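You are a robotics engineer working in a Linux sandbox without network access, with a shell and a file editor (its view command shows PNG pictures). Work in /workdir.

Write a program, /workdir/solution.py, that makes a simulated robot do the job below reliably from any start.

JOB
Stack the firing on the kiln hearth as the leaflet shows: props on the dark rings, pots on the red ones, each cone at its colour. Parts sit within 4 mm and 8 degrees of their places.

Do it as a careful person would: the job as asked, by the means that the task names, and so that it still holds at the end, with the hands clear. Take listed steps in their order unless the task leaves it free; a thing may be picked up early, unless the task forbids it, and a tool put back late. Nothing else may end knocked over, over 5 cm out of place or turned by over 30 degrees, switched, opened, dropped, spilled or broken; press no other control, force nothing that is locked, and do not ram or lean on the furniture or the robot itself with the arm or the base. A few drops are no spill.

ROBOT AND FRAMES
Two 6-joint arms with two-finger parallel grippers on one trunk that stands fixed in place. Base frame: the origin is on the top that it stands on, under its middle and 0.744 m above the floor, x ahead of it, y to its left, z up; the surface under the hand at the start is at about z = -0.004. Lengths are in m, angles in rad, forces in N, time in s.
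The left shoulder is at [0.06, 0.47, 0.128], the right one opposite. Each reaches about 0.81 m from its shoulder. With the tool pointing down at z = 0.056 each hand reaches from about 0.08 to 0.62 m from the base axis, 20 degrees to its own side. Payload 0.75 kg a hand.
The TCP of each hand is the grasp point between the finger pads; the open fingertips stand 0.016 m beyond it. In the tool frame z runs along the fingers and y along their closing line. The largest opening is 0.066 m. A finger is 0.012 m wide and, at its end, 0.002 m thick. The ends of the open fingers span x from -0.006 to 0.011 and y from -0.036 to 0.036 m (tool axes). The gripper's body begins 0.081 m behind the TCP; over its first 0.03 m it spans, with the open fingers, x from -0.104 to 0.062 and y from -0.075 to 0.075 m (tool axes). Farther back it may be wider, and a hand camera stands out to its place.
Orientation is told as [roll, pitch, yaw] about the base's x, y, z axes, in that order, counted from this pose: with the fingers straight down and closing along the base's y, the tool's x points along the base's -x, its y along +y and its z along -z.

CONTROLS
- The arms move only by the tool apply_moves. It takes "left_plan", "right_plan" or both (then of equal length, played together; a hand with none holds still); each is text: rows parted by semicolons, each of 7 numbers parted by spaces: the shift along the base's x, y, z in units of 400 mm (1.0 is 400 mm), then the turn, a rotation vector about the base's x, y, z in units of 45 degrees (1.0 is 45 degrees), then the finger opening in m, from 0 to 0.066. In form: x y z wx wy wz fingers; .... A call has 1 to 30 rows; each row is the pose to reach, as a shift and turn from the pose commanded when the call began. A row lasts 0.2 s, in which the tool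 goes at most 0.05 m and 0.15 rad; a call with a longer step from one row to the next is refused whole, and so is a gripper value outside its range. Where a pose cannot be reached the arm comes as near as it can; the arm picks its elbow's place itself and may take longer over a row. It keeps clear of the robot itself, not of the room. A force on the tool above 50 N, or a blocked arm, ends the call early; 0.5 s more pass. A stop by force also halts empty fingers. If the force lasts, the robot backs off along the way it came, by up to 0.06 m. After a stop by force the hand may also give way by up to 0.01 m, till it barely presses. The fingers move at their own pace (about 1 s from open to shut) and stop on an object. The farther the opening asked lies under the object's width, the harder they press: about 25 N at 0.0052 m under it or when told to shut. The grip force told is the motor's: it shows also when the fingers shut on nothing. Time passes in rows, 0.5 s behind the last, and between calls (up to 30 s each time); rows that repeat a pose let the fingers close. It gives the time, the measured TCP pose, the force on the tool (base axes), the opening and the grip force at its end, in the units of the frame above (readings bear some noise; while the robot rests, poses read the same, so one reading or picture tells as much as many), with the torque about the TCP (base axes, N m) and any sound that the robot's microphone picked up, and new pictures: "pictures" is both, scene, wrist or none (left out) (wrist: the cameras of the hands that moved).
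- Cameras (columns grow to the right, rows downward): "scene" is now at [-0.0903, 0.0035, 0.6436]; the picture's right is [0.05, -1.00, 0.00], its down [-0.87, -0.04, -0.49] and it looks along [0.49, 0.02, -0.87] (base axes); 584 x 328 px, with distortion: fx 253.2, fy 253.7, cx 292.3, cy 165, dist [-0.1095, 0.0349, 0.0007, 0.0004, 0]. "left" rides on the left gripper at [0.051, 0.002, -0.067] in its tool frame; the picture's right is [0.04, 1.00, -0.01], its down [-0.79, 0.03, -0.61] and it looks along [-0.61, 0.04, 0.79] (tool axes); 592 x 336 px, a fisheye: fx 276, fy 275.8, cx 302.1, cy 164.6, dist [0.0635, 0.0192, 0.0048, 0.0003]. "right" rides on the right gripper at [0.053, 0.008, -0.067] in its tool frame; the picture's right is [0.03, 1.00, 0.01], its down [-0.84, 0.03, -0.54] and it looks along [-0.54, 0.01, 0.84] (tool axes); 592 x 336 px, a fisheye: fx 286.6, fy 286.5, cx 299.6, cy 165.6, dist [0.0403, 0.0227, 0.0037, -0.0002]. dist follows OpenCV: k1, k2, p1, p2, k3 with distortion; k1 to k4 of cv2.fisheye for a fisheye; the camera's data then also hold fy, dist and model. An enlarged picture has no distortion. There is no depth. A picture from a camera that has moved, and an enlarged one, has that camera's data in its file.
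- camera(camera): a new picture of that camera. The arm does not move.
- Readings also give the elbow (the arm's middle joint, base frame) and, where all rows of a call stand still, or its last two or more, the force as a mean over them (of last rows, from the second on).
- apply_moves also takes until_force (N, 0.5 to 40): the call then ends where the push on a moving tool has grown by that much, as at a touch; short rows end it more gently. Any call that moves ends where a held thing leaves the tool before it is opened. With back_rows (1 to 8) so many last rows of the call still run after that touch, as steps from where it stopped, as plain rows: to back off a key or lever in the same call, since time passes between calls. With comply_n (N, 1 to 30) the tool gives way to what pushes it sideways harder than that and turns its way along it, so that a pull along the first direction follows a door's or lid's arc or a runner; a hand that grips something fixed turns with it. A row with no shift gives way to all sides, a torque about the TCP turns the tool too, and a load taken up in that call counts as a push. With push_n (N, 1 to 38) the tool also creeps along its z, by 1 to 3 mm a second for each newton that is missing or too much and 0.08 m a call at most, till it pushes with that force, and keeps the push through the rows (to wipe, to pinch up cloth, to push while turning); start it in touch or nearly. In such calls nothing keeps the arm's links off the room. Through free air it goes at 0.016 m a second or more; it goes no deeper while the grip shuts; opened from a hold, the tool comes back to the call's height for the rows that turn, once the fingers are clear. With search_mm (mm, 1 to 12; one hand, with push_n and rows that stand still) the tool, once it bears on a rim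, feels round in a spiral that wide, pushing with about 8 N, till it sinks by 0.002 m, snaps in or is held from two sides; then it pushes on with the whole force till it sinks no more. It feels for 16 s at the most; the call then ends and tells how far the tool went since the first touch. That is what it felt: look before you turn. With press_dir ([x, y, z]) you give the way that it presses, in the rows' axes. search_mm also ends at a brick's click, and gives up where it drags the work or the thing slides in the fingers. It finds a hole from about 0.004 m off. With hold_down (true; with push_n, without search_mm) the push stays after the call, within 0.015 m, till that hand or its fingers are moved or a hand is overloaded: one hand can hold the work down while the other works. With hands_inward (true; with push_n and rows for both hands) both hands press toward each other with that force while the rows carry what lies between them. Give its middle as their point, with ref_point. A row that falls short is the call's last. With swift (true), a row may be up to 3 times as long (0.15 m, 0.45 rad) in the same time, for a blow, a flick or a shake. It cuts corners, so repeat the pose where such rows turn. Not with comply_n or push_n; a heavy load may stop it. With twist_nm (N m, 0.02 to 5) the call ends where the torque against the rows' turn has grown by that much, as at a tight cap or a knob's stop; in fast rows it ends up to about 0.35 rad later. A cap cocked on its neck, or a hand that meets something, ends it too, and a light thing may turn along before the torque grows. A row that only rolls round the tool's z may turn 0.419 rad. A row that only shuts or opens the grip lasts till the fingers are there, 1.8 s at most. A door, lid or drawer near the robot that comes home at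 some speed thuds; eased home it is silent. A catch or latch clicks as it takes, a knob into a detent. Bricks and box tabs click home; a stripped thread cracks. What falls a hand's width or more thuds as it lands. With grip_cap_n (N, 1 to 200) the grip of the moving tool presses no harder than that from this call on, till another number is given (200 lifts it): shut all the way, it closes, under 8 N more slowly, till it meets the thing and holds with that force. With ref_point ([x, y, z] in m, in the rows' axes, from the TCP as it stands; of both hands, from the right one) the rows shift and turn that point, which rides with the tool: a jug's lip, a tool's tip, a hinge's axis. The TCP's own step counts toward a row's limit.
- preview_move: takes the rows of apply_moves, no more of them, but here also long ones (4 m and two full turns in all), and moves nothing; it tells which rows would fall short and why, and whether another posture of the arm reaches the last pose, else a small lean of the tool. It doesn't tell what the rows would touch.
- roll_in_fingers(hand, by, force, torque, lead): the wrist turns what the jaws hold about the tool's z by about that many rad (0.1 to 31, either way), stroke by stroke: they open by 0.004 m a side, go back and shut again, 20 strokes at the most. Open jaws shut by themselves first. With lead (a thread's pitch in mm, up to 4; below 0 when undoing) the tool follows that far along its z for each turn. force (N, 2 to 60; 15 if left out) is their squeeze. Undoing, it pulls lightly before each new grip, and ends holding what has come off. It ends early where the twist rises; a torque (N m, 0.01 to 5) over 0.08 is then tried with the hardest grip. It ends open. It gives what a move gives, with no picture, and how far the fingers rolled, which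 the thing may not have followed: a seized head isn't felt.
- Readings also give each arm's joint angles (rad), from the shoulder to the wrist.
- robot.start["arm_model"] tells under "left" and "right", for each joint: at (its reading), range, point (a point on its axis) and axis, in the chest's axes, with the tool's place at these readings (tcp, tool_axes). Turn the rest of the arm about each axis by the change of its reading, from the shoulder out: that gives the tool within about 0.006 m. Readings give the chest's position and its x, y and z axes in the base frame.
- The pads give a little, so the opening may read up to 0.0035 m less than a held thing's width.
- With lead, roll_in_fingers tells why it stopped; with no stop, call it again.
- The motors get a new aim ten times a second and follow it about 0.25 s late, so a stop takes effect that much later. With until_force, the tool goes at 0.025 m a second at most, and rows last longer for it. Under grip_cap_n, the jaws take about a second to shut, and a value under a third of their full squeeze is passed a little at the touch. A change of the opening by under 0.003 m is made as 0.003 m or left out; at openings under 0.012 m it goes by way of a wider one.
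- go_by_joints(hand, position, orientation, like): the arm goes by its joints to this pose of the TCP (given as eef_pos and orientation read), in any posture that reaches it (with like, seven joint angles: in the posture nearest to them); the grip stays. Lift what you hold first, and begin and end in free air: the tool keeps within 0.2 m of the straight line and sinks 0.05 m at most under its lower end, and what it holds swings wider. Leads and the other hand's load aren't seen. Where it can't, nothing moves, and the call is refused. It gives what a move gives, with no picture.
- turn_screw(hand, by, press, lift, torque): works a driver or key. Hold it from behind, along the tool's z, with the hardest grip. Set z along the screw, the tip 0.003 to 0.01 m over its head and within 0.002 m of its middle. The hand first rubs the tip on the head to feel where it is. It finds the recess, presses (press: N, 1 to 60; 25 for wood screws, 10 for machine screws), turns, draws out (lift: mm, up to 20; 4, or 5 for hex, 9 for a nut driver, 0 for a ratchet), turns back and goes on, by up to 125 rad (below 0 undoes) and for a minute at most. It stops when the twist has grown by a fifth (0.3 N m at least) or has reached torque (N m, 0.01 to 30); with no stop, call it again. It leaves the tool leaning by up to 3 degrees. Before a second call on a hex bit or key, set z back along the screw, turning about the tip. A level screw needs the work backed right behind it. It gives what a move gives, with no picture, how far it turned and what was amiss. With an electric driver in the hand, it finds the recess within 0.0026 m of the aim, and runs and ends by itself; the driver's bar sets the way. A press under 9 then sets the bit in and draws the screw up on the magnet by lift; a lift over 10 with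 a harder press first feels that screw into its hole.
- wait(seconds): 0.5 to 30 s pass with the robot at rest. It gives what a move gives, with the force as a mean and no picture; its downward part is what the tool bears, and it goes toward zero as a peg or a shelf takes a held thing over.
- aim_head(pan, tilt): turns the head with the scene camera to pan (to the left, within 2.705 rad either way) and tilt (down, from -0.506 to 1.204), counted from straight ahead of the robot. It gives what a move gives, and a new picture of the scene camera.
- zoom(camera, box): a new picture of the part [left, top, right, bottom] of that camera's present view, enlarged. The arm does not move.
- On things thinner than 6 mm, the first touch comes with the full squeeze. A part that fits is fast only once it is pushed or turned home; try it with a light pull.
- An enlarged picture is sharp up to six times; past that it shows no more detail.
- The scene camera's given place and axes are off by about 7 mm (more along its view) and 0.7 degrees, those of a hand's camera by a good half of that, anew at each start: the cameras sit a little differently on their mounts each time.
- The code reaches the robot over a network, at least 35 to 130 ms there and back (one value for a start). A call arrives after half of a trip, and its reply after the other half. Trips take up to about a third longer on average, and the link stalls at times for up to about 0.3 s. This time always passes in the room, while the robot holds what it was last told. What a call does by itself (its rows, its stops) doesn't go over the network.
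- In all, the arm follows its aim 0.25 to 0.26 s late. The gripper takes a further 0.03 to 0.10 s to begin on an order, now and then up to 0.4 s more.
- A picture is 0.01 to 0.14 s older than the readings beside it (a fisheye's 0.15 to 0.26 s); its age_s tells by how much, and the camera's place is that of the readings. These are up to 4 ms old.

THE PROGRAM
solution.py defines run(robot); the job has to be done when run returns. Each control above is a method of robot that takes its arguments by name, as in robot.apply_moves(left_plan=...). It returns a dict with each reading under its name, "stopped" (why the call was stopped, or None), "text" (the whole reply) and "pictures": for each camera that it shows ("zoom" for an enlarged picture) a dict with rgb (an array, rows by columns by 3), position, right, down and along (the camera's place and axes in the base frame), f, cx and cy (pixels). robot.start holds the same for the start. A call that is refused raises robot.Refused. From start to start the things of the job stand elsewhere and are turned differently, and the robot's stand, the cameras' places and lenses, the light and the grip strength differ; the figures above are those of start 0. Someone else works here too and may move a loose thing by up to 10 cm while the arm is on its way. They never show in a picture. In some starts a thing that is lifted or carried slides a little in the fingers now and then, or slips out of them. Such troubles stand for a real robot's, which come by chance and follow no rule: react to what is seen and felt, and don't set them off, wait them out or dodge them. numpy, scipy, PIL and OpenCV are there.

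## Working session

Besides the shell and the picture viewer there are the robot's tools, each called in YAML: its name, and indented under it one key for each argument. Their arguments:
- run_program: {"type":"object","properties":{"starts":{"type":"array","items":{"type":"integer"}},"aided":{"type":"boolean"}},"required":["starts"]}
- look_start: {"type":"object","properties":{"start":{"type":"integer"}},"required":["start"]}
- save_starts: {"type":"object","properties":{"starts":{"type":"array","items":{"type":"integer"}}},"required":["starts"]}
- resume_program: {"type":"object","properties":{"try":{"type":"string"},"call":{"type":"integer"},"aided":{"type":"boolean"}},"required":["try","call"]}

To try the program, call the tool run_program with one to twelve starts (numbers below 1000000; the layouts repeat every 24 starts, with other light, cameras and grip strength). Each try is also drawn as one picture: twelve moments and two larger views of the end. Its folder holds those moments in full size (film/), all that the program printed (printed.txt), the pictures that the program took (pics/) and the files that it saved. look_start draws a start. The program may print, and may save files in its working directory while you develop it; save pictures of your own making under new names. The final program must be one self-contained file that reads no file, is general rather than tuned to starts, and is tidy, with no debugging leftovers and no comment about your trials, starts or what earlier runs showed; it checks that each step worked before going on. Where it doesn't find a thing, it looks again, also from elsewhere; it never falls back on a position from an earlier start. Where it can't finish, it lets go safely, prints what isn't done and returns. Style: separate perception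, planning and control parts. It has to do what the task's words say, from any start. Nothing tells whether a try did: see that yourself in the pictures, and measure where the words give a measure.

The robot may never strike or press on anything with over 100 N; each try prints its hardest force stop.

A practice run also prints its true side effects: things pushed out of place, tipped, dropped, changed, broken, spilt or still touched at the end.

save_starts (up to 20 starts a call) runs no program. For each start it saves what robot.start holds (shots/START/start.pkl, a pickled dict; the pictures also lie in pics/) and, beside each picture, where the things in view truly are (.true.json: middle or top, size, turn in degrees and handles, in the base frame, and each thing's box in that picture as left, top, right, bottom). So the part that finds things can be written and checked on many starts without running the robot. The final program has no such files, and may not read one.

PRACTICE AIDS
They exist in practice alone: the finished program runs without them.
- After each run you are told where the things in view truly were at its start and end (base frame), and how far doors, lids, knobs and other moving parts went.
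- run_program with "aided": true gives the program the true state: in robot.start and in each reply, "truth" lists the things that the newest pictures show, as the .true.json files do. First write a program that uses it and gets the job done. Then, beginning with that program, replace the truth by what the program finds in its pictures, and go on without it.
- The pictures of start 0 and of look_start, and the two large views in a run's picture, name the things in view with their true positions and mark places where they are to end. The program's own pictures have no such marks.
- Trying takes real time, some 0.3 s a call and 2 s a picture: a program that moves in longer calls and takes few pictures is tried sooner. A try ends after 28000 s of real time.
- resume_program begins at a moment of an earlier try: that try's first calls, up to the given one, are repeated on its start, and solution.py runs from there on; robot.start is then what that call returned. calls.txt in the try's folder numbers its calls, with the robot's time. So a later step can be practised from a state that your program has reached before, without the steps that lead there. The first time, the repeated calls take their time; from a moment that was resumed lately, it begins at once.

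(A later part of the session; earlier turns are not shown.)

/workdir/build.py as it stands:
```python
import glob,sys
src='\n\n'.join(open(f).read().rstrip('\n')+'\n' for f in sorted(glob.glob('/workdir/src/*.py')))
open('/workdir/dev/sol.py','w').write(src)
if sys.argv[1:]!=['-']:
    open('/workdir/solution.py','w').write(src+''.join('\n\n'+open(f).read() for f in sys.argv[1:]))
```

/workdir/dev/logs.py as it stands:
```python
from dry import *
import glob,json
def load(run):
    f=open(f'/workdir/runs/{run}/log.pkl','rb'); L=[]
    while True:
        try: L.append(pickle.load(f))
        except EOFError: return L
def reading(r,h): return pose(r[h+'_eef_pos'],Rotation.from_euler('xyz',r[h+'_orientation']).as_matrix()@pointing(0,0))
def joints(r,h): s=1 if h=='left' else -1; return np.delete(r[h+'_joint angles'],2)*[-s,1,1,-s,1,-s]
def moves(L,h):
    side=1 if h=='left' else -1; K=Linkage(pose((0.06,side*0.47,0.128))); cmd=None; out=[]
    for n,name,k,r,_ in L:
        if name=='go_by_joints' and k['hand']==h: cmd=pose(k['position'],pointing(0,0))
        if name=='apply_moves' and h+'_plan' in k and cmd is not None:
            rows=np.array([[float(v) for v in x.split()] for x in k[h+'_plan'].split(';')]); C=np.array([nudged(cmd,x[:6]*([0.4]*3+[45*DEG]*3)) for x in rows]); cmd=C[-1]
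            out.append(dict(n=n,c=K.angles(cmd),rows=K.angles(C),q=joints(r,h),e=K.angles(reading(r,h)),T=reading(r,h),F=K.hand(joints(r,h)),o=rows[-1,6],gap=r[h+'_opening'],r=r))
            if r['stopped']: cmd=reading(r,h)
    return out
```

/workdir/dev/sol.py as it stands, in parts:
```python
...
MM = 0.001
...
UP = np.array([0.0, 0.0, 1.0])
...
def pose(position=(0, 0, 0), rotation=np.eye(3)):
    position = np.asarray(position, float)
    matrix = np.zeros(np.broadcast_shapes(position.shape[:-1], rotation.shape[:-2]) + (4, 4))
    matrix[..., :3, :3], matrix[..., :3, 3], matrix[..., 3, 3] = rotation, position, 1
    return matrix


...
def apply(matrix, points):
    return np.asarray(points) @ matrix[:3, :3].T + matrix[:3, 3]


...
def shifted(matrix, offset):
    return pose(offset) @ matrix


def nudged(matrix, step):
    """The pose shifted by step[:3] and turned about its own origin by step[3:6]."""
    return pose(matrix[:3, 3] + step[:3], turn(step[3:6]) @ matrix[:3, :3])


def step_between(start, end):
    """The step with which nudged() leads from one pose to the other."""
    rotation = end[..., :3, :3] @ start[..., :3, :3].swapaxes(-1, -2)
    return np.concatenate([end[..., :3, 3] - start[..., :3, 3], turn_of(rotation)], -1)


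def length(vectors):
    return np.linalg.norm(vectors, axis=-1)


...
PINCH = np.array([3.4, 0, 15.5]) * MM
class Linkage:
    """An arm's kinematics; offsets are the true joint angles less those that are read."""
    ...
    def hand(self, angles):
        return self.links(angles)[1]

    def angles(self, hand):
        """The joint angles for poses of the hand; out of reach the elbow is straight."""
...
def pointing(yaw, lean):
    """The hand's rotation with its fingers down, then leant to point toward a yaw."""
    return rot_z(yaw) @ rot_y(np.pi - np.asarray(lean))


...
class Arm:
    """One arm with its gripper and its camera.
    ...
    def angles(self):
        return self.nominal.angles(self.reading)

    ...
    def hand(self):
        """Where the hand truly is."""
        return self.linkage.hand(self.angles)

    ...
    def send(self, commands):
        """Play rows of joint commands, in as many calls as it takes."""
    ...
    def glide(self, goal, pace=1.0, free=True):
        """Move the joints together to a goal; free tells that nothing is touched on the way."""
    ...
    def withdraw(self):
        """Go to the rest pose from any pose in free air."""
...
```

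```bash
cd /workdir && ls runs && ls runs/012* | head -30 && sed -n 1,110p runs/012*/notes.txt | cut -c1-200
```

```text
002_start0
003_start0
004_start0
005_start0
005_start1
005_start3
006_start0
007_start0
007_start1
007_start10
007_start11
007_start2
007_start3
007_start4
007_start5
007_start6
007_start7
007_start8
007_start9
008_start0
009_start0
009_start1
009_start2
009_start9
010_start9
011_start9
012_start0
013_start0
calls.txt
film
film.png
log.pkl
notes.txt
o0049.jpg
o0051.jpg
o0059.jpg
o0067.jpg
o0072.jpg
o0078.jpg
o0080.jpg
o0086.jpg
o0093.jpg
o0095.jpg
o0101.jpg
o0104.jpg
o0106.jpg
o0114.jpg
o0119.jpg
o0127.jpg
o0130.jpg
o0136.jpg
o0138.jpg
o0140.jpg
o0151.jpg
o0159.jpg
o0165.jpg
o0167.jpg
o0169.jpg
[13 t5 c14] WORLD missing []
[14 t24 c14]   !! None ["left joints allow a turn about the tool's z of: [1.222, -4.712]"]
[15 t25 c14]   !! None ["left joints allow a turn about the tool's z of: [1.222, -4.887]"]
[15 t25 c14]     glide 247mm -+---+ [ 1. -2.  9. -0. -7. -0.] [-0.3  0.3 -1.7]
[16 t25 c15]   cam 0.92 [-23.7 -14.9   0.5] [ 1.5 -2.6 -1.2]
[16 t25 c15]   mount [ 0.15 -2.21  4.52]
[17 t29 c15]   !! None ["left joints allow a turn about the tool's z of: [2.269, -3.84]"]
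[17 t29 c15]     glide 197mm --++-- [ 1.  1. -3. -3.  9. -2.] [-1.   0.7  0.6]
[18 t29 c16]   cam 0.94 [-19.5 -14.1  -0.2] [ 0.5 -2.9 -2.2]
[18 t29 c16]   mount [ 0.18 -2.24  4.55]
[19 t32 c16]   !! None ["left joints allow a turn about the tool's z of: [1.745, -4.189]"]
[19 t32 c16]     glide 194mm +-+--+ [ 3.  1.  6.  1. -0.  6.] [-0.9  1.  -2.3]
[20 t32 c17]   cam 0.87 [-15.7 -11.8  -1.1] [ 2.3 -3.  -1.1]
[20 t32 c17]   mount [ 0.18 -2.2   4.42]
[21 t36 c17]   !! None ["left joints allow a turn about the tool's z of: [3.491, -2.618]"]
[21 t36 c17]     glide 226mm -+-++- [-0. -3. -0.  4.  0. -2.] [0.4 0.4 1.3]
[22 t36 c17]   cam 0.92 [-16.4 -10.5  -3.8] [-0.  -3.1 -2.3]
[22 t36 c17]   mount [ 0.16 -2.2   4.43]
[23 t40 c17]   !! None ["left joints allow a turn about the tool's z of: [4.363, -1.571]"]
[23 t40 c17]     glide 79mm -+-++- [-3.  1. -2. -1.  0. -2.] [-1.2 -1.   0.3]
[24 t40 c18]   cam 0.94 [-17.1  -8.2  -4.2] [-0.2 -2.9 -2.6]
[24 t40 c18]   mount [ 0.16 -2.17  4.39]
[25 t43 c18]   !! None ["left joints allow a turn about the tool's z of: [4.189, -1.745]"]
[25 t43 c18]     glide 109mm --++-+ [ 4. -1.  0. -4. -5. -3.] [ 0.9 -0.4  0.1]
[26 t43 c19]   cam 0.92 [-16.4 -12.1  -5.2] [ 0.1 -3.1 -2.6]
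[26 t43 c19]   mount [ 0.19 -2.2   4.44]
[27 t48 c19]   !! None ["left joints allow a turn about the tool's z of: [1.745, -4.189]"]
[28 t50 c19]   !! None ["left joints allow a turn about the tool's z of: [1.222, -4.887]"]
[28 t50 c19]     glide 189mm ++--++ [ -3.  16. -29.  -2.  14.  -4.] [-0.5 -3.  -0. ]
[29 t50 c19]   cam 0.95 [-22.1 -12.5  -1. ] [ 0.3 -2.7 -1.5]
[29 t50 c19]   mount [ 0.14 -2.19  4.45]
[30 t56 c19]   !! None ["left joints allow a turn about the tool's z of: [2.443, -3.665]"]
[31 t58 c19]   !! None ["left joints allow a turn about the tool's z of: [2.793, -3.142]"]
[31 t58 c19]     glide 429mm +-+--- [ 2.  1. -6. -0.  2.  3.] [0.7 0.5 1.5]
[32 t62 c19]   !! None ["right joints allow a turn about the tool's z of: [4.538, -1.571]"]
[33 t64 c19]   !! None ["right joints allow a turn about the tool's z of: [4.538, -1.396]"]
[33 t64 c19]     glide 345mm ++-+-- [ -2.   4. -11.  -3.  10.  -2.] [ 0.9 -1.1  1.1]
[34 t64 c20]   cam 0.89 [-26.   17.1  -5.5] [-2.1 -2.6  0.8]
[34 t64 c20]   mount [-1.81 -3.23 -5.4 ]
[35 t67 c20]   !! None ["right joints allow a turn about the tool's z of: [3.665, -2.269]"]
[35 t67 c20]     glide 199mm ++--++ [-6. -7. 18.  2. -6. -9.] [ 1.1 -3.4 -1.5]
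[36 t67 c21]   cam 0.95 [-22.4  12.7  -8.2] [-0.7 -3.4  1.2]
[36 t67 c21]   mount [-1.79 -3.21 -5.45]
[37 t71 c21]   !! None ["right joints allow a turn about the tool's z of: [3.491, -2.443]"]
[37 t71 c21]     glide 193mm --++-+ [-5. -1.  6.  7. -6.  6.] [ 0.4 -0.8 -1. ]
[38 t71 c21]   cam 0.30 [-11.1 -30.3   9.1] [-1.  -2.5  3. ]
[38 t71 c22]   mount [-1.79 -3.24 -5.48]
[39 t75 c22]   !! None ["right joints allow a turn about the tool's z of: [2.443, -3.491]"]
[39 t75 c22]     glide 226mm ++--++ [ 4.  2. -2.  2. -1.  2.] [-2.2  1.5 -0.4]
[40 t75 c22]   cam 0.89 [-14.3   7.9 -10.3] [-0.1 -3.5  1.3]
[40 t75 c22]   mount [-1.78 -3.24 -5.48]
[41 t78 c22]   !! None ["right joints allow a turn about the tool's z of: [1.745, -4.189]"]
[41 t78 c22]     glide 64mm ++--++ [  3.   3. -11.   1.  11.   1.] [-1.7 -0.   1.3]
[42 t78 c23]   cam 0.88 [-11.2   2.7  -9. ] [ 0.3 -3.5  1.3]
[42 t78 c23]   mount [-1.75 -3.18 -5.46]
[43 t81 c23]   !! None ["right joints allow a turn about the tool's z of: [1.92, -4.189]"]
[43 t81 c23]     glide 98mm +-+--- [-2.  1.  3.  3. -7. -0.] [ 0.4  1.  -1.3]
[44 t81 c23]   cam 0.92 [-10.1   6.4  -6.6] [ 0.6 -3.3  1.6]
[44 t81 c23]   mount [-1.8  -3.22 -5.43]
[45 t85 c23]   !! None ["right joints allow a turn about the tool's z of: [3.316, -2.618]"]
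[45 t85 c23]     glide 151mm -+-++- [ 4. -3.  6. -4. -7. -0.] [-0.8  1.  -0.4]
[46 t85 c24]   cam 0.93 [-18.9  13.6 -12.2] [-0.5 -3.3  0.9]
[46 t85 c24]   mount [-1.81 -3.24 -5.43]
[47 t90 c24]   !! None ["right joints allow a turn about the tool's z of: [3.142, -2.793]"]
[47 t90 c24]     glide 412mm --++-+ [ 6. -3. -1.  1. -1.  7.] [0.  1.7 1.1]
[47 t90 c25] calibrated scale 0.9419 -> 0.9735 hearth [370.   68.3  -4.1] yaw -88 tilt 0
[47 t90 c25]   left 7 off [-10.21   2.58   8.58  35.06 -36.59  27.55] base [-1.6 -2.5  0.5] [ 0.2 -0.4  0. ] pinch [ 0.18 -2.2   4.47] res [0.2 0.9 0.3 0.3 0.3 0.3 0.2] [2. 2. 1. 1. 3. 1. 2.]
[47 t90 c25]   right 6 off [ 16.05   3.03   0.12 -49.3  -24.81  -1.15] base [-2.1  1.7 -0.4] [-0.2 -0.3  0. ] pinch [-1.79 -3.23 -5.45] res [0.2 0.3 0.2 0.4 0.2 0.1] [0. 1. 1. 1. 1. 0.]
[47 t90 c27] MOVE short prop right seat cost 3.4 lean 0 from [121.4  20.8  -4.1] yaw -0 tilt 0 to [373.5 -31.   39.7] yaw -88 tilt 0
[48 t99 c27]   !! None ["right joints allow a turn about the tool's z of: [2.793, -3.142]"]
[48 t99 c27]     glide 584mm ++-+-+ [ 1. -0.  2.  2. -1. -4.] [-1.1 -0.3 -0.5]
[49 t99 c27]   near short prop 1.00 [-0.2 -0.   0.2] [ 0.1 -0.1 -0. ]
[50 t101 c27]   !! None ["right joints allow a turn about the tool's z of: [2.793, -3.142]"]
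[50 t101 c27]     glide 38mm +++--+ [ 3.  4. -4. -7.  3. -3.] [-0.   0.5 -0.6]
[51 t101 c27]   near short prop 0.99 [-0.1  0.  -0.4] [ 0.  -0.1 -0. ]
[52 t103 c27]   !! None ["right joints allow a turn about the tool's z of: [2.793, -3.142]"]
[52 t103 c27]     glide 26mm -+++-+ [-5.  0. -3. -4.  3.  3.] [ 3.2 -0.2  0.7]
[53 t104 c27]   !! None ["right joints allow a turn about the tool's z of: [2.793, -3.142]"]
[53 t104 c27]     glide 3mm +.++-. [ 3.  1. -2. -4.  1. 11.] [-0.5  0.2 -0.3]
[54 t106 c27]   !! None ["right joints allow a turn about the tool's z of: [2.793, -3.142]"]
[54 t106 c27]   spread 0.0 -> 23.9 force 25 [-1.   0.1 -0.5] [ 0.   0.3 -0.1]
[55 t108 c27]   !! None ["right joints allow a turn about the tool's z of: [2.793, -3.142]"]
[55 t108 c27]     glide 20mm .--.+. [-0.  0.  6. -0. -2. -7.] [ 0.1 -1.4 -2. ]
[56 t110 c27]   !! None ["right joints allow a turn about the tool's z of: [2.793, -3.142]"]
[56 t110 c27]     glide 60mm ---.+. [ -4.   4. -11.   3.   7.   1.] [1.6 1.  1.5]
[57 t112 c27]   !! None ["right joints allow a turn about the tool's z of: [3.491, -2.443]"]
[57 t112 c27]     glide 250mm -+--+- [ 2. -3.  8. -5. -4. -1.] [-0.5 -0.6 -1. ]
[58 t114 c27]   !! None ["right joints allow a turn about the tool's z of: [3.491, -2.443]"]
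[58 t114 c27]     glide 67mm -+-+-. [  1.   5. -13.   5.  -2.  -2.] [0.5 3.3 1.2]
[59 t114 c27]   near short prop 0.95 [0.1 0.5 0.2] [ 0.2 -0.3 -0. ]
[59 t114 c27]   base hearth 0.65 [ 0.4  0.  -0.6] [-0. -0.  0.]
[60 t116 c27]   !! None ["right joints allow a turn about the tool's z of: [3.491, -2.443]"]
[60 t116 c27]     glide 19mm -++--. [ -0.  -3.  15.   4. -12.  -1.] [-1.2 -0.4 -3.1]
[61 t118 c27]   !! None ["right joints allow a turn about the tool's z of: [3.491, -2.443]"]
[61 t118 c27]     glide 3mm .+--+. [-0. -2. 10.  2. -2. -2.] [-1.3 -1.2 -2. ]
[62 t119 c27]   !! None ["right joints allow a turn about the tool's z of: [3.491, -2.443]"]
[62 t119 c27]     glide 3mm .+--+. [-1.  4. -8. -1. 10. -2.] [ 0.5 -0.8  0.1]
[63 t120 c27]   !! None ["right joints allow a turn about the tool's z of: [3.491, -2.443]"]
[63 t120 c27]     glide 1mm +-+.-. [ -2.  -0. -11.  -5.  13.  -2.] [ 1.4 -1.2  3.5]
[64 t122 c27]   !! None ["right joints allow a turn about the tool's z of: [3.491, -2.443]"]
[64 t122 c27]     glide 4mm +.++-. [-1. -2. -7. -2.  6. -1.] [ 0.9 -0.1  3. ]
[65 t123 c27]   !! None ["right joints allow a turn about the tool's z of: [3.491, -2.443]"]
[65 t123 c27]     glide 3mm ++++-. [-1.  3.  4.  2. -8. -1.] [ 0.3  0.3 -3.1]
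[66 t124 c27]   !! None ["right joints allow a turn about the tool's z of: [3.491, -2.443]"]
[66 t124 c27]     glide 3mm +---+. [ -1.   1. -11.   2.   4.  -2.] [0.9 1.2 2.4]
[67 t124 c27]   near short prop 0.95 [ 0. -0. -0.] [-0. -0. -0.]
[67 t124 c27]   base hearth 0.46 [ 0.3  0.3 -0.6] [-0.1  0.   0.1]
[68 t126 c27]   !! None ["right joints allow a turn about the tool's z of: [3.491, -2.443]"]
[68 t126 c27]     glide 3mm .++.-. [-1.  2. -3. -2. -0. -0.] [ 1.1 -0.1 -0.3]
[69 t127 c27]   !! None ["right joints allow a turn about the tool's z of: [3.491, -2.443]"]
```

View /workdir/start0/pics/000_scene.png

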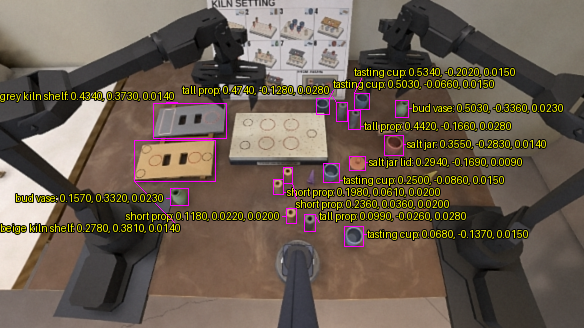

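```bash
cd /workdir && ls dev && tail -60 solution.py && cat dev/t8.py && grep -v "joints allow" runs/012*/notes.txt | tail -60 | cut -c1-180
```

```text
an1.py
an2.py
arm.pkl
arm1.py
arm2.py
arm3.py
base.py
cal.pkl
cal2.pkl
cal3.pkl
debug.py
det.pkl
dry.py
exp1.py
fing.py
fit1.py
fit2.py
fit3.py
fit4.py
g.pkl
g2.pkl
geo.py
kin.py
lag.py
logs.py
mount.pkl
plot.py
rect.py
sol.py
t1.py
t2.py
t3.py
t4.py
t5.py
t6.py
t7.py
t8.py
world0.pkl
world1.pkl
world10.pkl
world11.pkl
world2.pkl
world3.pkl
world4.pkl
world5.pkl
world6.pkl
world7.pkl
world8.pkl
    def place(self, arm, part, grip, goal, base):
        depth = {HOLDER: HOLDER_TOP - SOCKET_FLOOR, JAR: LID_PLUG}.get(base and base.kind, 0) * MM * self.world.scale
        tolerance = 0.4 * MM if part.kind in CONES and base else 0.8 * MM if base else 3 * MM
        goal = self.planner.release(arm, part, grip, goal)
        self.travel(arm, shifted(goal @ grip, HOVER * UP), part, grip)
        for attempt in range(5):
            self.check_hold(arm, part)
            grip, aim = self.inspect(arm, part, grip, goal, base)
            if attempt and length(part.pose[:2, 3] - aim[:2, 3]) < tolerance * (1 + attempt / 3):
                arm.glide(arm.linkage.angles(shifted(aim @ grip, -1.5 * MM * UP)), 0.1, free=False)
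                if arm.hand[2, 3] - (aim @ grip)[2, 3] < 2.5 * MM:
                    break
            arm.reach(shifted(aim @ grip, (depth + 3 * MM) * UP), tolerance, 7)
        else:
            raise Trouble(f'the {part.kind.name} does not go into its place')
        part.pose = goal
        arm.spread(self.planner.opening(part))
        hand = arm.hand
        for distance in (0.3 * STAND_OFF, STAND_OFF):
            arm.glide(arm.linkage.angles(backed(hand, distance)), 0.4)

    def carry_out(self, move):
        grip = self.pick(move.arm, move.part, move.grip)
        self.place(move.arm, move.part, grip, move.goal, move.seat and self.world.base(move.seat))
        self.travel(move.arm, move.arm.rest)

    def review(self, parts):
        view = self.head.look(outline_points(parts), 0.03)
        self.world.revise(view, self.world.white, parts)

    def unfilled(self, step):
        return [seat for seat in step if (np.array(self.world.misfit(seat)) > (2.8 * MM, 5 * DEG)).any()]

    def stack(self):
        for step in self.world.steps:
            for _ in range(6 + 3 * len(step)):
                seats = self.unfilled(step)
                if not seats:
                    break
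                move = self.planner.rescue(seats) or self.planner.next_move(seats)
                self.carry_out(move)
                self.review([move.part])
            else:
                raise Trouble(f'the {step[0].kind.name} would not stay in its place')


def run(robot):
    job = Job(robot)
    job.prepare()
    job.stack()


def run(robot):
    import pickle
    a=Arm(robot,'right',-1); b=Arm(robot,'left',1); b.withdraw(); a.withdraw()
    q=np.array([0.7,0.6,0.75,0,1.6,0.5]); a.glide(q-0.1); a.glide(q); c=a.nominal.angles(a.command); out=[]
    for j,d,n in((0,0,8),(4,1.5,16),(4,-1.5,16),(0,1,14),(1,1,14),(2,2,14),(2,20,10),(5,3,10),(5,100,8)):
        for i in range(n):
            c=c.copy(); c[j]+=d/1000; a.send([c]*3); out.append((j,d,c,{k:v for k,v in a.state.items() if k.startswith('right')}))
    pickle.dump(out,open('exp.pkl','wb'))
from logs import *
K=Linkage(pose((0.06,-0.47,0.128)))
O=pickle.load(open(sorted(glob.glob('/workdir/runs/*/exp.pkl'))[-1],'rb')); Q=np.array([joints(o[3],'right') for o in O])
f=lambda v:' '.join('%5.1f'%x for x in v*1000)
for i in range(0,100):
    H=K.hand(O[i][2])
    if i==0 or np.abs(Q[i]-Q[i-1]).max()>0: print(i,O[i][0],f(Q[i]-O[i][2]),'|',f(H[:3,3]),f(Rotation.from_matrix(H[:3,:3]@pointing(0,0).T).as_euler('xyz')))
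[551 t914 c53]     glide 104mm ++--+. [  2.  -7.  18.  -5. -14.  -1.] [-0.4  0.1 -1.4]
[552 t914 c53]   near lid 0.90 [0.1 0.2 0.2] [-0.   0.2 -0. ]
[552 t914 c53]   base jar 0.92 [-0.5  0.5  1.2] [-0.1 -0.   0. ]
[553 t915 c53]     glide 8mm .-+.-. [-0. -7.  8.  0. -1. -7.] [-0.9 -1.3  1.3]
[554 t917 c53]     glide 2mm .+-..+ [ -0.   5. -13.   0.   1.  -7.] [1.1 1.6 1.8]
[555 t918 c53]     glide 3mm .-+..+ [ 1. -3.  0. -2. -0.  4.] [-0.3 -0.2  1.5]
[556 t919 c53]     glide 2mm -+.+.. [ 2. -3.  1. -2. -1.  5.] [-0.6  0.1  1.3]
[557 t920 c53]     glide 1mm -+-+.- [ 2. -1.  1. -2. -1.  5.] [-0.6  0.3  0.2]
[558 t920 c53]   near lid 0.90 [-0. -0.  0.] [ 0.1 -0.  -0. ]
[558 t920 c53]   base jar 0.87 [-0.8  0.4  1.2] [-0. -0. -0.]
[559 t923 c53]     glide 12mm --+.-. [  1.  11. -23.   1.  12.  -3.] [0.5 1.7 1.5]
[560 t924 c53]   spread 32.6 -> 33.0 force 0 [ 0.3  0.3 -1.3] [ 0.   0.  -0.1]
[561 t926 c53]     glide 20mm .--.+. [-0.  7. -6. -1. 10.  1.] [ 0.2 -0.4 -2.6]
[562 t928 c53]     glide 48mm .--.+. [-3.  6. -8. -0.  7.  1.] [ 1.3 -0.6 -1. ]
[563 t933 c53]     glide 482mm --+++- [ -0.  -8.  -5.  -2. -11.  -9.] [ 1.7 -0.6  3.5]
[564 t933 c54]   near lid 0.89 [1.  1.9 0. ] [-0. -0. -0.]
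[564 t933 c54] REVIEW [('lid', True, ['[1.  1.9 0. ] [ -0.1   0.  -15. ]'])]
[564 t933 c55] MOVE yellow cone right ASIDE cost 7.6 lean 0 from [ 254.9 -377.8   -4.1] yaw -175 tilt 0 to [150.    0.   -4.1] yaw 180 tilt 0
[565 t939 c55]     glide 240mm ++++-- [ 0.  3. -7. -0.  6. 13.] [1.  0.5 1.2]
[566 t939 c55]   near yellow cone 0.96 [-0.8  0.4  1.8] [-0.1  0.  -0.3]
[567 t941 c55]     glide 38mm +++.-. [ -3.  -1.  -2.   3.   3. -10.] [ 0.2 -0.2  0.6]
[568 t941 c55]   near yellow cone 0.97 [-0.2 -0.2  0.1] [0. 0. 0.]
[569 t943 c55]     glide 27mm +++--+ [ 8. -0.  2. -5. -4. 12.] [-0.7  1.  -0.4]
[570 t944 c55]     glide 1mm -.-++- [ 7. -0.  3. -2. -2.  8.] [-1.3  0.8 -0.5]
[571 t946 c55]     glide 2mm -.-++- [ 3.  0.  3. -2. -2.  4.] [-0.9 -0.1 -0.7]
[572 t947 c55]     glide 1mm -.-++. [ -7.  -0.   2.   4.   3. -10.] [-1.  -1.5 -0.4]
[573 t948 c55]     glide 2mm +.---+ [ -8.   1.   1.   7.   5. -15.] [-0.9 -1.2 -0.3]
[574 t949 c55]   spread 0.0 -> 16.5 force 25 [0.1 0.  0. ] [-0.  0. -0.]
[575 t951 c55]     glide 20mm .--.+. [ 8. -1.  3. -6.  2. 15.] [-1.7 -0.1 -0.5]
[576 t953 c56]     glide 60mm ---.+. [-9.  4.  5.  2. -5. -9.] [ 0.  -1.7 -2.2]
[577 t957 c56]     glide 368mm ++-+++ [ 1.  3.  0.  0. -0. -3.] [-0.5  0.  -1.4]
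[578 t959 c56]     glide 103mm .++.-. [ 5. -4.  4.  2. -0.  5.] [-2.7 -0.4  0.7]
[579 t959 c56]   near yellow cone 0.54 [ 0.  -0.1 -0.1] [-0.1  0.1  0.7]
[580 t961 c56]     glide 18mm -++--+ [ 7. -1. -6. -4. -0. 10.] [-2.   2.7  2.2]
[581 t962 c56]     glide 4mm -+++.- [  3.  -0.   6.  -3.  -7. -11.] [-1.2 -0.4 -1.6]
[582 t962 c56]   near yellow cone 0.63 [ 0. -0.  0.] [ 0. -0.  0.]
[583 t964 c56]     glide 3mm -+-+-+ [-2. -3. -6.  5. -3. -6.] [0.5 2.8 3. ]
[584 t966 c56]   spread 34.5 -> 34.4 force 0 [ 0.2  0.1 -1.4] [-0.1  0.1 -0.2]
[585 t968 c56]     glide 20mm ---.+. [-4. -0. -1.  1. -0.  2.] [1.8 0.1 0.5]
[586 t970 c56]     glide 45mm +---+. [ 1. -2.  3.  2.  2.  4.] [-0.8 -1.   0.3]
[587 t972 c56]     glide 42mm --+.+. [-1. -1.  1.  0. -2. -1.] [ 0.6 -0.1  0.2]
[588 t977 c56]     glide 525mm --+-++ [ 1. -2.  0.  0.  0. -3.] [-0.2  0.3  0.3]
[589 t977 c56]   near yellow cone 0.91 [1.  2.9 0. ] [ 0.   0.  -0.1]
[589 t977 c56] REVIEW [('yellow cone', True, [])]
[589 t977 c56] TROUBLE no orange cone can be taken to its place
[589 t977 c56] Traceback (most recent call last):
  File "solution.py", line 1747, in run
    try: _run(_Rec(robot))
         ~~~~^^^^^^^^^^^^^
  File "solution.py", line 1679, in run
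    job.stack()
    ~~~~~~~~~^^
  File "solution.py", line 1669, in stack
    move = self.planner.rescue(seats) or self.planner.next_move(seats)
                                         ~~~~~~~~~~~~~~~~~~~~~~^^^^^^^
  File "solution.py", line 1292, in next_move
    raise Trouble(f'no {seat.kind.name} can be taken to its place')
<run_path>.Trouble: no orange cone can be taken to its place

[589 t977 c56] END
```

```bash
cd /workdir/dev && python3 t8.py
```

```text
0 0   0.7  -1.2  22.0  -2.4  -8.0  -1.2 | 478.1 -116.2 214.3  95.9 -167.1 189.4
12 4   0.7  13.8   1.0  -2.4   5.5  -1.2 | 477.0 -117.2 214.0  92.2 -160.5 190.0
14 4   0.7  13.8  11.0  -2.4   0.5  -1.2 | 476.6 -117.6 213.9  90.7 -157.9 190.3
17 4   0.7  13.8  22.0   0.6 -11.0  -1.2 | 475.9 -118.1 213.7  88.5 -154.0 190.6
19 4  -1.3  13.8  22.0  -0.4  -7.0  -1.2 | 475.4 -118.5 213.6  87.0 -151.4 190.9
20 4  -1.3  13.8  13.0  -0.4  -2.5  -1.2 | 475.2 -118.7 213.6  86.2 -150.1 191.0
28 4   0.7  13.8   8.0  -0.4   3.5  -1.2 | 475.7 -118.3 213.7  87.7 -152.7 190.7
29 4   0.7  13.8   8.0   0.6   5.0  -1.2 | 475.9 -118.1 213.7  88.5 -154.0 190.6
31 4   0.7  17.8  -8.0   0.6  12.0  -1.2 | 476.4 -117.7 213.8  90.0 -156.6 190.4
32 4   0.7  19.8  -8.0   0.6  13.5  -1.2 | 476.6 -117.6 213.9  90.7 -157.9 190.3
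33 4   0.7  19.8  -8.0   0.6   9.0  -1.2 | 476.8 -117.4 213.9  91.4 -159.2 190.2
34 4   0.7  19.8  -9.0   0.6  12.5  -1.2 | 477.0 -117.2 214.0  92.2 -160.5 190.0
38 4   0.7  19.8  -9.0   2.6  13.5  -1.2 | 477.9 -116.4 214.2  95.2 -165.8 189.5
40 0  -0.3  19.8  -9.0   4.6  15.0  -1.2 | 477.8 -115.8 214.3  95.9 -167.1 190.4
44 0  -4.3  19.8  -8.0   4.6  15.0  -1.2 | 476.4 -114.1 214.3  95.9 -167.1 194.4
45 0  -2.3  19.8  -8.0   4.6  15.0  -1.2 | 476.0 -113.7 214.3  95.9 -167.1 195.4
46 0  -1.3  19.8  -8.0   2.6  15.0  -1.2 | 475.7 -113.3 214.3  95.9 -167.1 196.4
49 0  -2.3  19.8  -8.0   2.6  15.0  -1.2 | 474.6 -112.1 214.3  95.9 -167.1 199.4
51 0  -1.3  19.8  -8.0   2.6  15.0  -0.2 | 473.9 -111.2 214.3  95.9 -167.1 201.4
52 0  -2.3  19.8  -6.0   2.6  15.0   1.8 | 473.5 -110.8 214.3  95.9 -167.1 202.4
53 0   0.7  19.8  -6.0   0.6  13.0   3.8 | 473.2 -110.4 214.3  95.9 -167.1 203.4
57 1   0.7  15.8  10.0   0.6   3.0   3.8 | 473.4 -110.2 212.1  93.9 -163.6 203.7
60 1   0.7  12.8  13.0   0.6  -4.0   3.8 | 473.6 -110.0 210.4  92.4 -161.0 204.0
62 1   0.7  10.8  13.0   0.6  -4.0  -1.2 | 473.7 -109.9 209.3  91.4 -159.2 204.1
65 1   0.7   7.8  13.0   0.6  -4.0  -3.2 | 473.9 -109.8 207.7  90.0 -156.6 204.4
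66 1   0.7   7.8   8.0   0.6  -3.0  -3.2 | 474.0 -109.7 207.1  89.5 -155.7 204.4
67 1   0.7  10.8   3.0   0.6   3.0  -3.2 | 474.0 -109.6 206.6  89.0 -154.9 204.5
68 2   0.7  10.8   2.0   0.6   1.0  -3.2 | 473.8 -109.8 205.9  88.0 -153.1 204.7
69 2   0.7  10.8   4.0   0.6   1.0  -3.2 | 473.6 -110.0 205.3  87.0 -151.4 204.8
70 2   0.7   8.8  12.0   0.6  -1.0  -3.2 | 473.4 -110.2 204.6  86.0 -149.6 205.0
72 2   0.7   8.8  10.0   0.6  -3.0  -3.2 | 473.0 -110.5 203.3  84.0 -146.1 205.3
73 2   0.7  10.8   8.0   0.6   3.0  -3.2 | 472.8 -110.7 202.7  83.0 -144.4 205.4
75 2   0.7   8.8   4.0   0.6   3.0  -3.2 | 472.4 -111.1 201.3  81.1 -140.9 205.7
76 2   0.7  15.8  -3.0   0.6   4.0  -3.2 | 472.2 -111.3 200.7  80.1 -139.2 205.8
78 2   0.7  13.8  -7.0   0.6   4.0  -3.2 | 471.7 -111.6 199.4  78.1 -135.7 206.1
79 2   0.7  15.8  -9.0   0.6   4.0  -3.2 | 471.5 -111.8 198.7  77.1 -133.9 206.2
81 2   0.7  15.8 -13.0  -2.4   4.0  -3.2 | 471.1 -112.2 197.4  75.2 -130.4 206.5
82 2   0.7  15.8 -12.0  -0.4   8.0  -3.2 | 468.9 -114.1 191.0  65.4 -113.0 207.7
83 2   0.7  15.8   3.0   0.6   3.0  -3.2 | 466.6 -116.1 184.6  55.6 -95.5 208.7
84 2   0.7  15.8  -3.0  -0.4   3.0  -3.2 | 464.2 -118.2 178.2  45.9 -78.0 209.5
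85 2   0.7  13.8   5.0  -0.4  -1.0  -3.2 | 461.7 -120.4 171.9  36.2 -60.5 210.2
86 2   0.7  13.8   9.0  -0.4  -4.0  -3.2 | 459.1 -122.6 165.7  26.5 -43.0 210.7
87 2   0.7  13.8   0.0  -0.4  -4.0  -3.2 | 456.4 -124.9 159.6  16.8 -25.5 211.0
88 2   0.7  13.8  -5.0  -0.4  -1.0  -3.2 | 453.6 -127.4 153.5   7.1  -8.0 211.2
89 2   0.7  13.8  -7.0  -0.4   1.0  -3.2 | 450.8 -129.8 147.5  -2.5   9.6 211.2
90 2   0.7  13.8  -6.0  -0.4   1.0  -3.2 | 447.8 -132.4 141.6 -12.2  27.1 211.0
91 2   0.7  13.8  -7.0  -0.4   3.0  -3.2 | 444.8 -135.1 135.7 -21.9  44.6 210.7
92 5   0.7  13.8  -7.0  -0.4   4.0  -6.2 | 444.8 -135.1 135.7 -22.0  44.5 207.7
93 5   0.7  13.8  -5.0  -0.4   4.0  -4.2 | 444.8 -135.1 135.7 -22.1  44.4 204.7
94 5   0.7  13.8  -2.0  -0.4   4.0  -7.2 | 444.8 -135.1 135.7 -22.3  44.4 201.7
95 5   0.7  13.8  -2.0  -0.4   8.0  -5.2 | 444.8 -135.1 135.7 -22.4  44.3 198.7
97 5   0.7  13.8  -2.0  -0.4   6.0  -4.2 | 444.8 -135.1 135.7 -22.7  44.2 192.7
99 5   0.7  13.8  -2.0  -0.4   6.0  -3.2 | 444.8 -135.1 135.7 -22.9  44.0 186.6
```

```bash
cd /workdir && cat > dev/exp2.py <<'EOF'
def run(robot):
    import pickle
    a=Arm(robot,'right',-1); b=Arm(robot,'left',1); b.withdraw(); a.withdraw(); out=[]
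    for q in (np.array([0.7,0.6,0.75,0,1.6,0.5]),np.array([0.7,0.25,1.3,0,1.5,0.5])):
        a.glide(q-0.1); a.glide(q)
        for j,d,n in ((0,0,1),(0,0.3,20),(0,-0.3,20),(2,-0.5,16),(4,1.5,20),(4,-1.5,20),(3,1.5,14)):
            for i in range(n):
                s=np.zeros(6); s[j]=d/1000; C=nudged(a.command,s); c=a.nominal.angles(C); a.send([c]*2); out.append((j,d,c,{k:v for k,v in a.state.items() if k.startswith('right')}))
    pickle.dump(out,open('exp.pkl','wb'))
EOF
python3 build.py dev/exp2.py
```

```text
(no output)
```

run_program:
  starts: [0]
  aided: true

```text
start 0: the program ran to its end; ended at 230 s after 228 calls; force stops 0; side effects: none; picture: runs/014_start0/film.png
truly, at the start (base frame, m): short prop middle [0.198, 0.061, 0.02], turned 98.0 degrees; short prop middle [0.236, 0.036, 0.02], turned -59.0 degrees; short prop middle [0.118, 0.022, 0.02], turned -133.0 degrees; tall prop middle [0.442, -0.166, 0.028], turned -154.0 degrees; tall prop middle [0.474, -0.128, 0.028], turned -32.0 degrees; tall prop middle [0.099, -0.026, 0.028], turned -21.0 degrees; beige kiln shelf middle [0.278, 0.381, 0.014], turned -83.0 degrees; grey kiln shelf middle [0.434, 0.373, 0.014], turned -83.0 degrees; tasting cup middle [0.503, -0.066, 0.015], turned 156.0 degrees; tasting cup middle [0.534, -0.202, 0.015], turned 167.0 degrees; tasting cup middle [0.068, -0.137, 0.015], turned 74.0 degrees; tasting cup middle [0.25, -0.086, 0.015], turned 20.0 degrees; bud vase middle [0.157, 0.332, 0.023], turned -69.0 degrees; bud vase middle [0.503, -0.336, 0.023], turned -155.0 degrees; salt jar middle [0.355, -0.283, 0.014], turned 102.0 degrees; salt jar lid middle [0.294, -0.169, 0.009], turned 72.0 degrees
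truly, at the end (base frame, m): short prop middle [0.198, 0.061, 0.02], turned 98.0 degrees; short prop middle [0.236, 0.036, 0.02], turned -59.0 degrees; short prop middle [0.118, 0.022, 0.02], turned -133.0 degrees; tall prop middle [0.442, -0.166, 0.028], turned -154.0 degrees; tall prop middle [0.474, -0.128, 0.028], turned -32.0 degrees; tall prop middle [0.099, -0.026, 0.028], turned -21.0 degrees; beige kiln shelf middle [0.278, 0.381, 0.014], turned -83.0 degrees; grey kiln shelf middle [0.434, 0.373, 0.014], turned -83.0 degrees; tasting cup middle [0.503, -0.066, 0.015], turned 156.0 degrees; tasting cup middle [0.534, -0.202, 0.015], turned 167.0 degrees; tasting cup middle [0.068, -0.137, 0.015], turned 74.0 degrees; tasting cup middle [0.25, -0.086, 0.015], turned 20.0 degrees; bud vase middle [0.157, 0.332, 0.023], turned -69.0 degrees; bud vase middle [0.503, -0.336, 0.023], turned -155.0 degrees; salt jar middle [0.355, -0.283, 0.014], turned 102.0 degrees; salt jar lid middle [0.294, -0.169, 0.009], turned 72.0 degrees
```

```bash
cd /workdir/dev && cat > t9.py <<'EOF'
from logs import *
K=Linkage(pose((0.06,-0.47,0.128)))
O=pickle.load(open(sorted(glob.glob('/workdir/runs/*/exp.pkl'))[-1],'rb')); Q=np.array([joints(o[3],'right') for o in O])
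f=lambda v,d=1:' '.join('%.*f'%(d,x) for x in v*1000)
for i in range(len(O)):
    H=K.hand(O[i][2]); R=reading(O[i][3],'right')
    if i==0 or np.abs(Q[i]-Q[i-1]).max()>0.0011: print(i,O[i][0],O[i][1],f(Q[i]-O[i][2],0),'|',f(step_between(H,R)[:3]))
EOF
python3 t9.py | pr -2 -t -w 130
```

```text
0 0 0 0 1 20 -4 -3 1 | -1.3 -1.5 -7.0				 111 0 0 2 3 2 2 -3 2 | -0.4 1.5 -1.9
3 0 0.3 1 -2 25 -5 -6 2 | -2.1 -1.5 -7.4			 114 0 0.3 2 3 4 2 -4 1 | -0.5 0.9 -2.3
4 0 0.3 2 2 20 -5 -7 2 | -1.4 -0.5 -7.6				 117 0 0.3 1 2 7 2 -5 1 | -0.7 0.0 -3.4
6 0 0.3 3 2 21 -5 -7 3 | -1.1 0.1 -8.5				 119 0 0.3 -0 0 10 2 -6 1 | -1.1 -0.2 -3.5
7 0 0.3 3 7 16 -5 -4 3 | -0.9 0.5 -8.6				 121 0 0.3 1 4 12 2 -6 2 | -1.3 0.2 -5.8
10 0 0.3 4 9 10 -5 -1 5 | -1.3 0.9 -7.7				 124 0 0.3 1 1 16 2 -6 1 | -1.9 -0.7 -5.6
12 0 0.3 5 12 5 -5 2 5 | -1.1 1.1 -7.5				 125 0 0.3 2 2 17 1 -6 1 | -2.1 -0.7 -5.7
13 0 0.3 3 8 7 -5 1 6 | -1.1 0.8 -7.5				 126 0 0.3 2 4 11 1 -3 2 | -1.7 0.1 -5.6
14 0 0.3 4 7 10 -3 0 6 | -1.3 0.6 -7.6				 129 0 0.3 1 6 12 1 -5 1 | -1.3 -0.3 -5.9
15 0 0.3 2 7 12 -4 -1 2 | -0.8 -0.0 -7.5			 131 0 0.3 0 7 10 1 -3 -0 | -0.7 0.1 -5.8
18 0 0.3 3 6 16 -4 -4 3 | -1.1 0.1 -8.3				 139 0 -0.3 -3 14 3 2 -0 -4 | 1.3 -0.7 -7.4
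19 0 0.3 0 4 18 -4 -4 3 | -0.5 -0.8 -8.2			 141 0 -0.3 -2 16 4 2 1 -5 | 0.7 -0.4 -8.2
22 0 -0.3 0 6 15 -4 -4 2 | -0.2 -0.8 -8.2			 143 0 -0.3 -1 17 2 2 1 -4 | 0.8 0.1 -8.2
29 0 -0.3 -1 16 5 -3 3 -0 | 0.7 -0.8 -10.7			 144 0 -0.3 -2 18 4 2 2 -4 | 0.7 -0.3 -9.5
36 0 -0.3 -0 26 -6 -3 9 0 | 1.3 0.4 -12.1			 145 0 -0.3 -2 19 6 2 0 -4 | 0.6 -0.5 -10.5
38 0 -0.3 -1 29 -6 -3 9 -0 | 1.6 0.6 -13.6			 148 0 -0.3 -3 22 8 2 -1 -4 | 0.9 -0.8 -12.1
39 0 -0.3 1 30 -9 -2 9 -1 | 1.9 1.0 -13.7			 151 0 -0.3 -4 24 4 2 0 -3 | 1.3 -0.1 -12.1
40 0 -0.3 0 31 -4 -2 8 -1 | 1.7 0.7 -15.9			 154 2 -0.5 -4 24 -0 2 2 -3 | 1.8 0.2 -11.1
41 2 -0.5 0 31 -2 -2 5 -1 | 1.7 0.5 -16.8			 155 2 -0.5 -4 24 2 2 2 -3 | 1.3 0.2 -11.3
42 2 -0.5 0 32 -3 -2 7 -1 | 1.7 0.5 -16.3			 160 2 -0.5 -4 24 -3 2 7 -3 | 1.3 -0.1 -9.8
44 2 -0.5 0 33 -1 -2 6 -1 | 1.6 0.5 -18.3			 161 2 -0.5 -4 24 1 2 5 -3 | 1.1 -0.4 -10.8
47 2 -0.5 0 35 -0 -2 5 -1 | 1.6 0.6 -19.2			 162 2 -0.5 -2 24 -0 2 6 -2 | 0.9 0.1 -10.5
50 2 -0.5 0 37 -4 -2 9 -1 | 1.8 0.9 -18.9			 163 2 -0.5 2 24 1 2 5 -0 | -0.5 1.0 -11.3
52 2 -0.5 0 38 -7 -2 10 -1 | 1.9 0.8 -19.1			 164 2 -0.5 2 24 4 2 2 -0 | -0.3 0.8 -12.3
53 2 -0.5 0 39 -1 -2 6 1 | 1.2 0.9 -21.2			 165 2 -0.5 2 24 9 2 -0 -0 | -0.5 0.7 -13.3
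54 2 -0.5 0 39 -1 -2 7 1 | 1.3 1.2 -21.1			 166 2 -0.5 2 24 7 2 -1 0 | -0.4 0.9 -12.8
56 2 -0.5 0 41 0 -2 6 1 | 1.1 1.0 -22.5				 170 4 1.5 4 22 9 1 -2 1 | -0.9 1.0 -12.3
57 4 1.5 1 37 17 -3 -4 1 | 0.5 0.2 -25.7			 171 4 1.5 4 21 10 -0 -1 2 | -1.0 0.9 -12.3
58 4 1.5 1 36 19 1 -6 1 | 0.0 1.2 -25.7				 172 4 1.5 3 20 12 -1 -3 2 | -0.7 0.5 -12.3
59 4 1.5 1 35 20 -0 -6 1 | 0.1 1.1 -25.2			 174 4 1.5 3 18 14 -1 -3 3 | -1.1 0.3 -12.1
62 4 1.5 2 31 20 -4 -6 2 | -0.1 1.2 -23.1			 175 4 1.5 -0 17 15 -2 -5 1 | -0.5 -0.6 -12.1
64 4 1.5 1 28 0 -1 6 2 | 0.1 0.7 -15.9				 176 4 1.5 0 17 11 -2 -2 1 | -0.7 -0.5 -10.8
70 4 1.5 1 20 15 2 -7 3 | -0.3 1.1 -15.8			 180 4 1.5 1 13 11 1 -1 3 | -1.5 -0.1 -9.4
73 4 1.5 -0 17 15 1 -5 3 | 0.1 0.1 -13.6			 182 4 1.5 -0 12 13 -1 -5 2 | -0.8 -0.7 -9.4
74 4 1.5 -0 16 14 0 -6 4 | 0.2 0.4 -12.5			 184 4 1.5 1 10 16 -3 -5 2 | -1.2 -1.0 -9.1
77 4 -1.5 0 14 2 -1 1 4 | 0.4 0.7 -8.0				 186 4 1.5 -0 8 15 2 -4 1 | -1.5 -0.7 -8.4
80 4 -1.5 -1 22 -15 2 13 3 | 0.8 1.0 -6.8			 188 4 -1.5 -0 8 13 2 -3 1 | -1.6 -0.8 -7.9
81 4 -1.5 -1 21 -18 3 15 3 | 0.8 0.9 -6.8			 190 4 -1.5 -1 10 9 3 0 0 | -1.2 -0.7 -7.5
82 4 -1.5 -2 23 -13 2 13 3 | 0.7 0.6 -9.1			 194 4 -1.5 -1 13 4 0 2 -1 | 0.1 -0.7 -7.2
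84 4 -1.5 -2 25 -7 4 11 3 | 0.5 0.2 -12.2			 195 4 -1.5 -1 14 4 1 0 0 | 0.3 0.2 -7.6
88 4 -1.5 -2 31 9 3 -4 2 | 1.4 0.4 -20.0			 198 4 -1.5 -1 17 4 4 5 -1 | -0.4 -0.2 -8.8
94 4 -1.5 -1 39 -2 -1 5 1 | 2.2 0.7 -20.7			 201 4 -1.5 -2 19 -0 1 8 -2 | 0.2 -0.9 -8.6
100 3 1.5 0 46 -14 -4 15 2 | 2.0 0.9 -21.0			 202 4 -1.5 -1 20 -1 2 9 -1 | -0.1 -0.5 -8.6
101 3 1.5 0 46 -2 1 7 2 | 1.3 1.7 -25.0				 203 4 -1.5 -2 21 -3 3 9 -1 | 0.4 -0.3 -8.7
104 3 1.5 2 49 -4 -3 9 3 | 1.3 1.8 -25.7			 204 4 -1.5 -2 22 3 4 0 -2 | 0.3 0.5 -10.7
106 3 1.5 3 50 -3 -5 6 3 | 1.7 2.3 -26.8			 210 3 1.5 -2 26 -2 3 5 -1 | 0.5 0.7 -11.1
107 3 1.5 1 51 -5 -6 7 4 | 2.1 1.9 -26.8			 214 3 1.5 0 29 -2 3 3 1 | 0.8 1.6 -12.5
108 3 1.5 2 48 -3 -7 9 4 | 1.5 1.4 -25.7			 216 3 1.5 1 30 -1 0 3 2 | 0.8 1.6 -13.2
110 3 1.5 -1 47 1 2 4 2 | 1.7 1.2 -25.7				 219 3 1.5 2 32 -0 -0 2 2 | 1.1 1.7 -14.4
```

```bash
cd /workdir
cat > dev/exp3.py <<'EOF'
def run(robot):
    import pickle
    np.set_printoptions(precision=1,suppress=True,linewidth=200)
    b=Arm(robot,'right',-1); a=Arm(robot,'left',1); b.withdraw(); a.withdraw(); out=[]
    foot=PINCH+8.5*MM*UP
    for x,y,z,lean in ((0.37,0.15,0.19,0),(0.40,0.03,0.19,0.5),(0.33,0.2,0.19,0),(0.38,0.08,0.19,0.2),(0.35,0.1,0.1,0),(0.4,0.0,0.11,0.1)):
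      for rep in range(2):
        T=np.array([x,y+rep*0.007,z]); H=pose(T,pointing(0,lean))@pose(-foot)
        a.glide(a.linkage.angles(shifted(H,0.035*UP))); a.glide(a.linkage.angles(shifted(H,0.014*UP)),0.4)
        line=[]
        for i in range(25):
            e=T-apply(a.hand,foot); miss=length(e[:2]); h=-e[2]
            line.append('%.1f/%.1f'%(h*1000,miss*1000))
            if h<-2*MM: break
            dz=-1.5*MM if miss<0.45*MM or h<0 else np.clip(0.5*(3*MM-h),-3*MM,1*MM)
            d=np.r_[e[:2],dz]; a.send([a.nominal.angles(shifted(a.command,d*k)) for k in (0.5,1)])
        print(a.linkage.angles(H),' '.join(line))
EOF
python3 build.py dev/exp3.py
```

```text
(no output)
```

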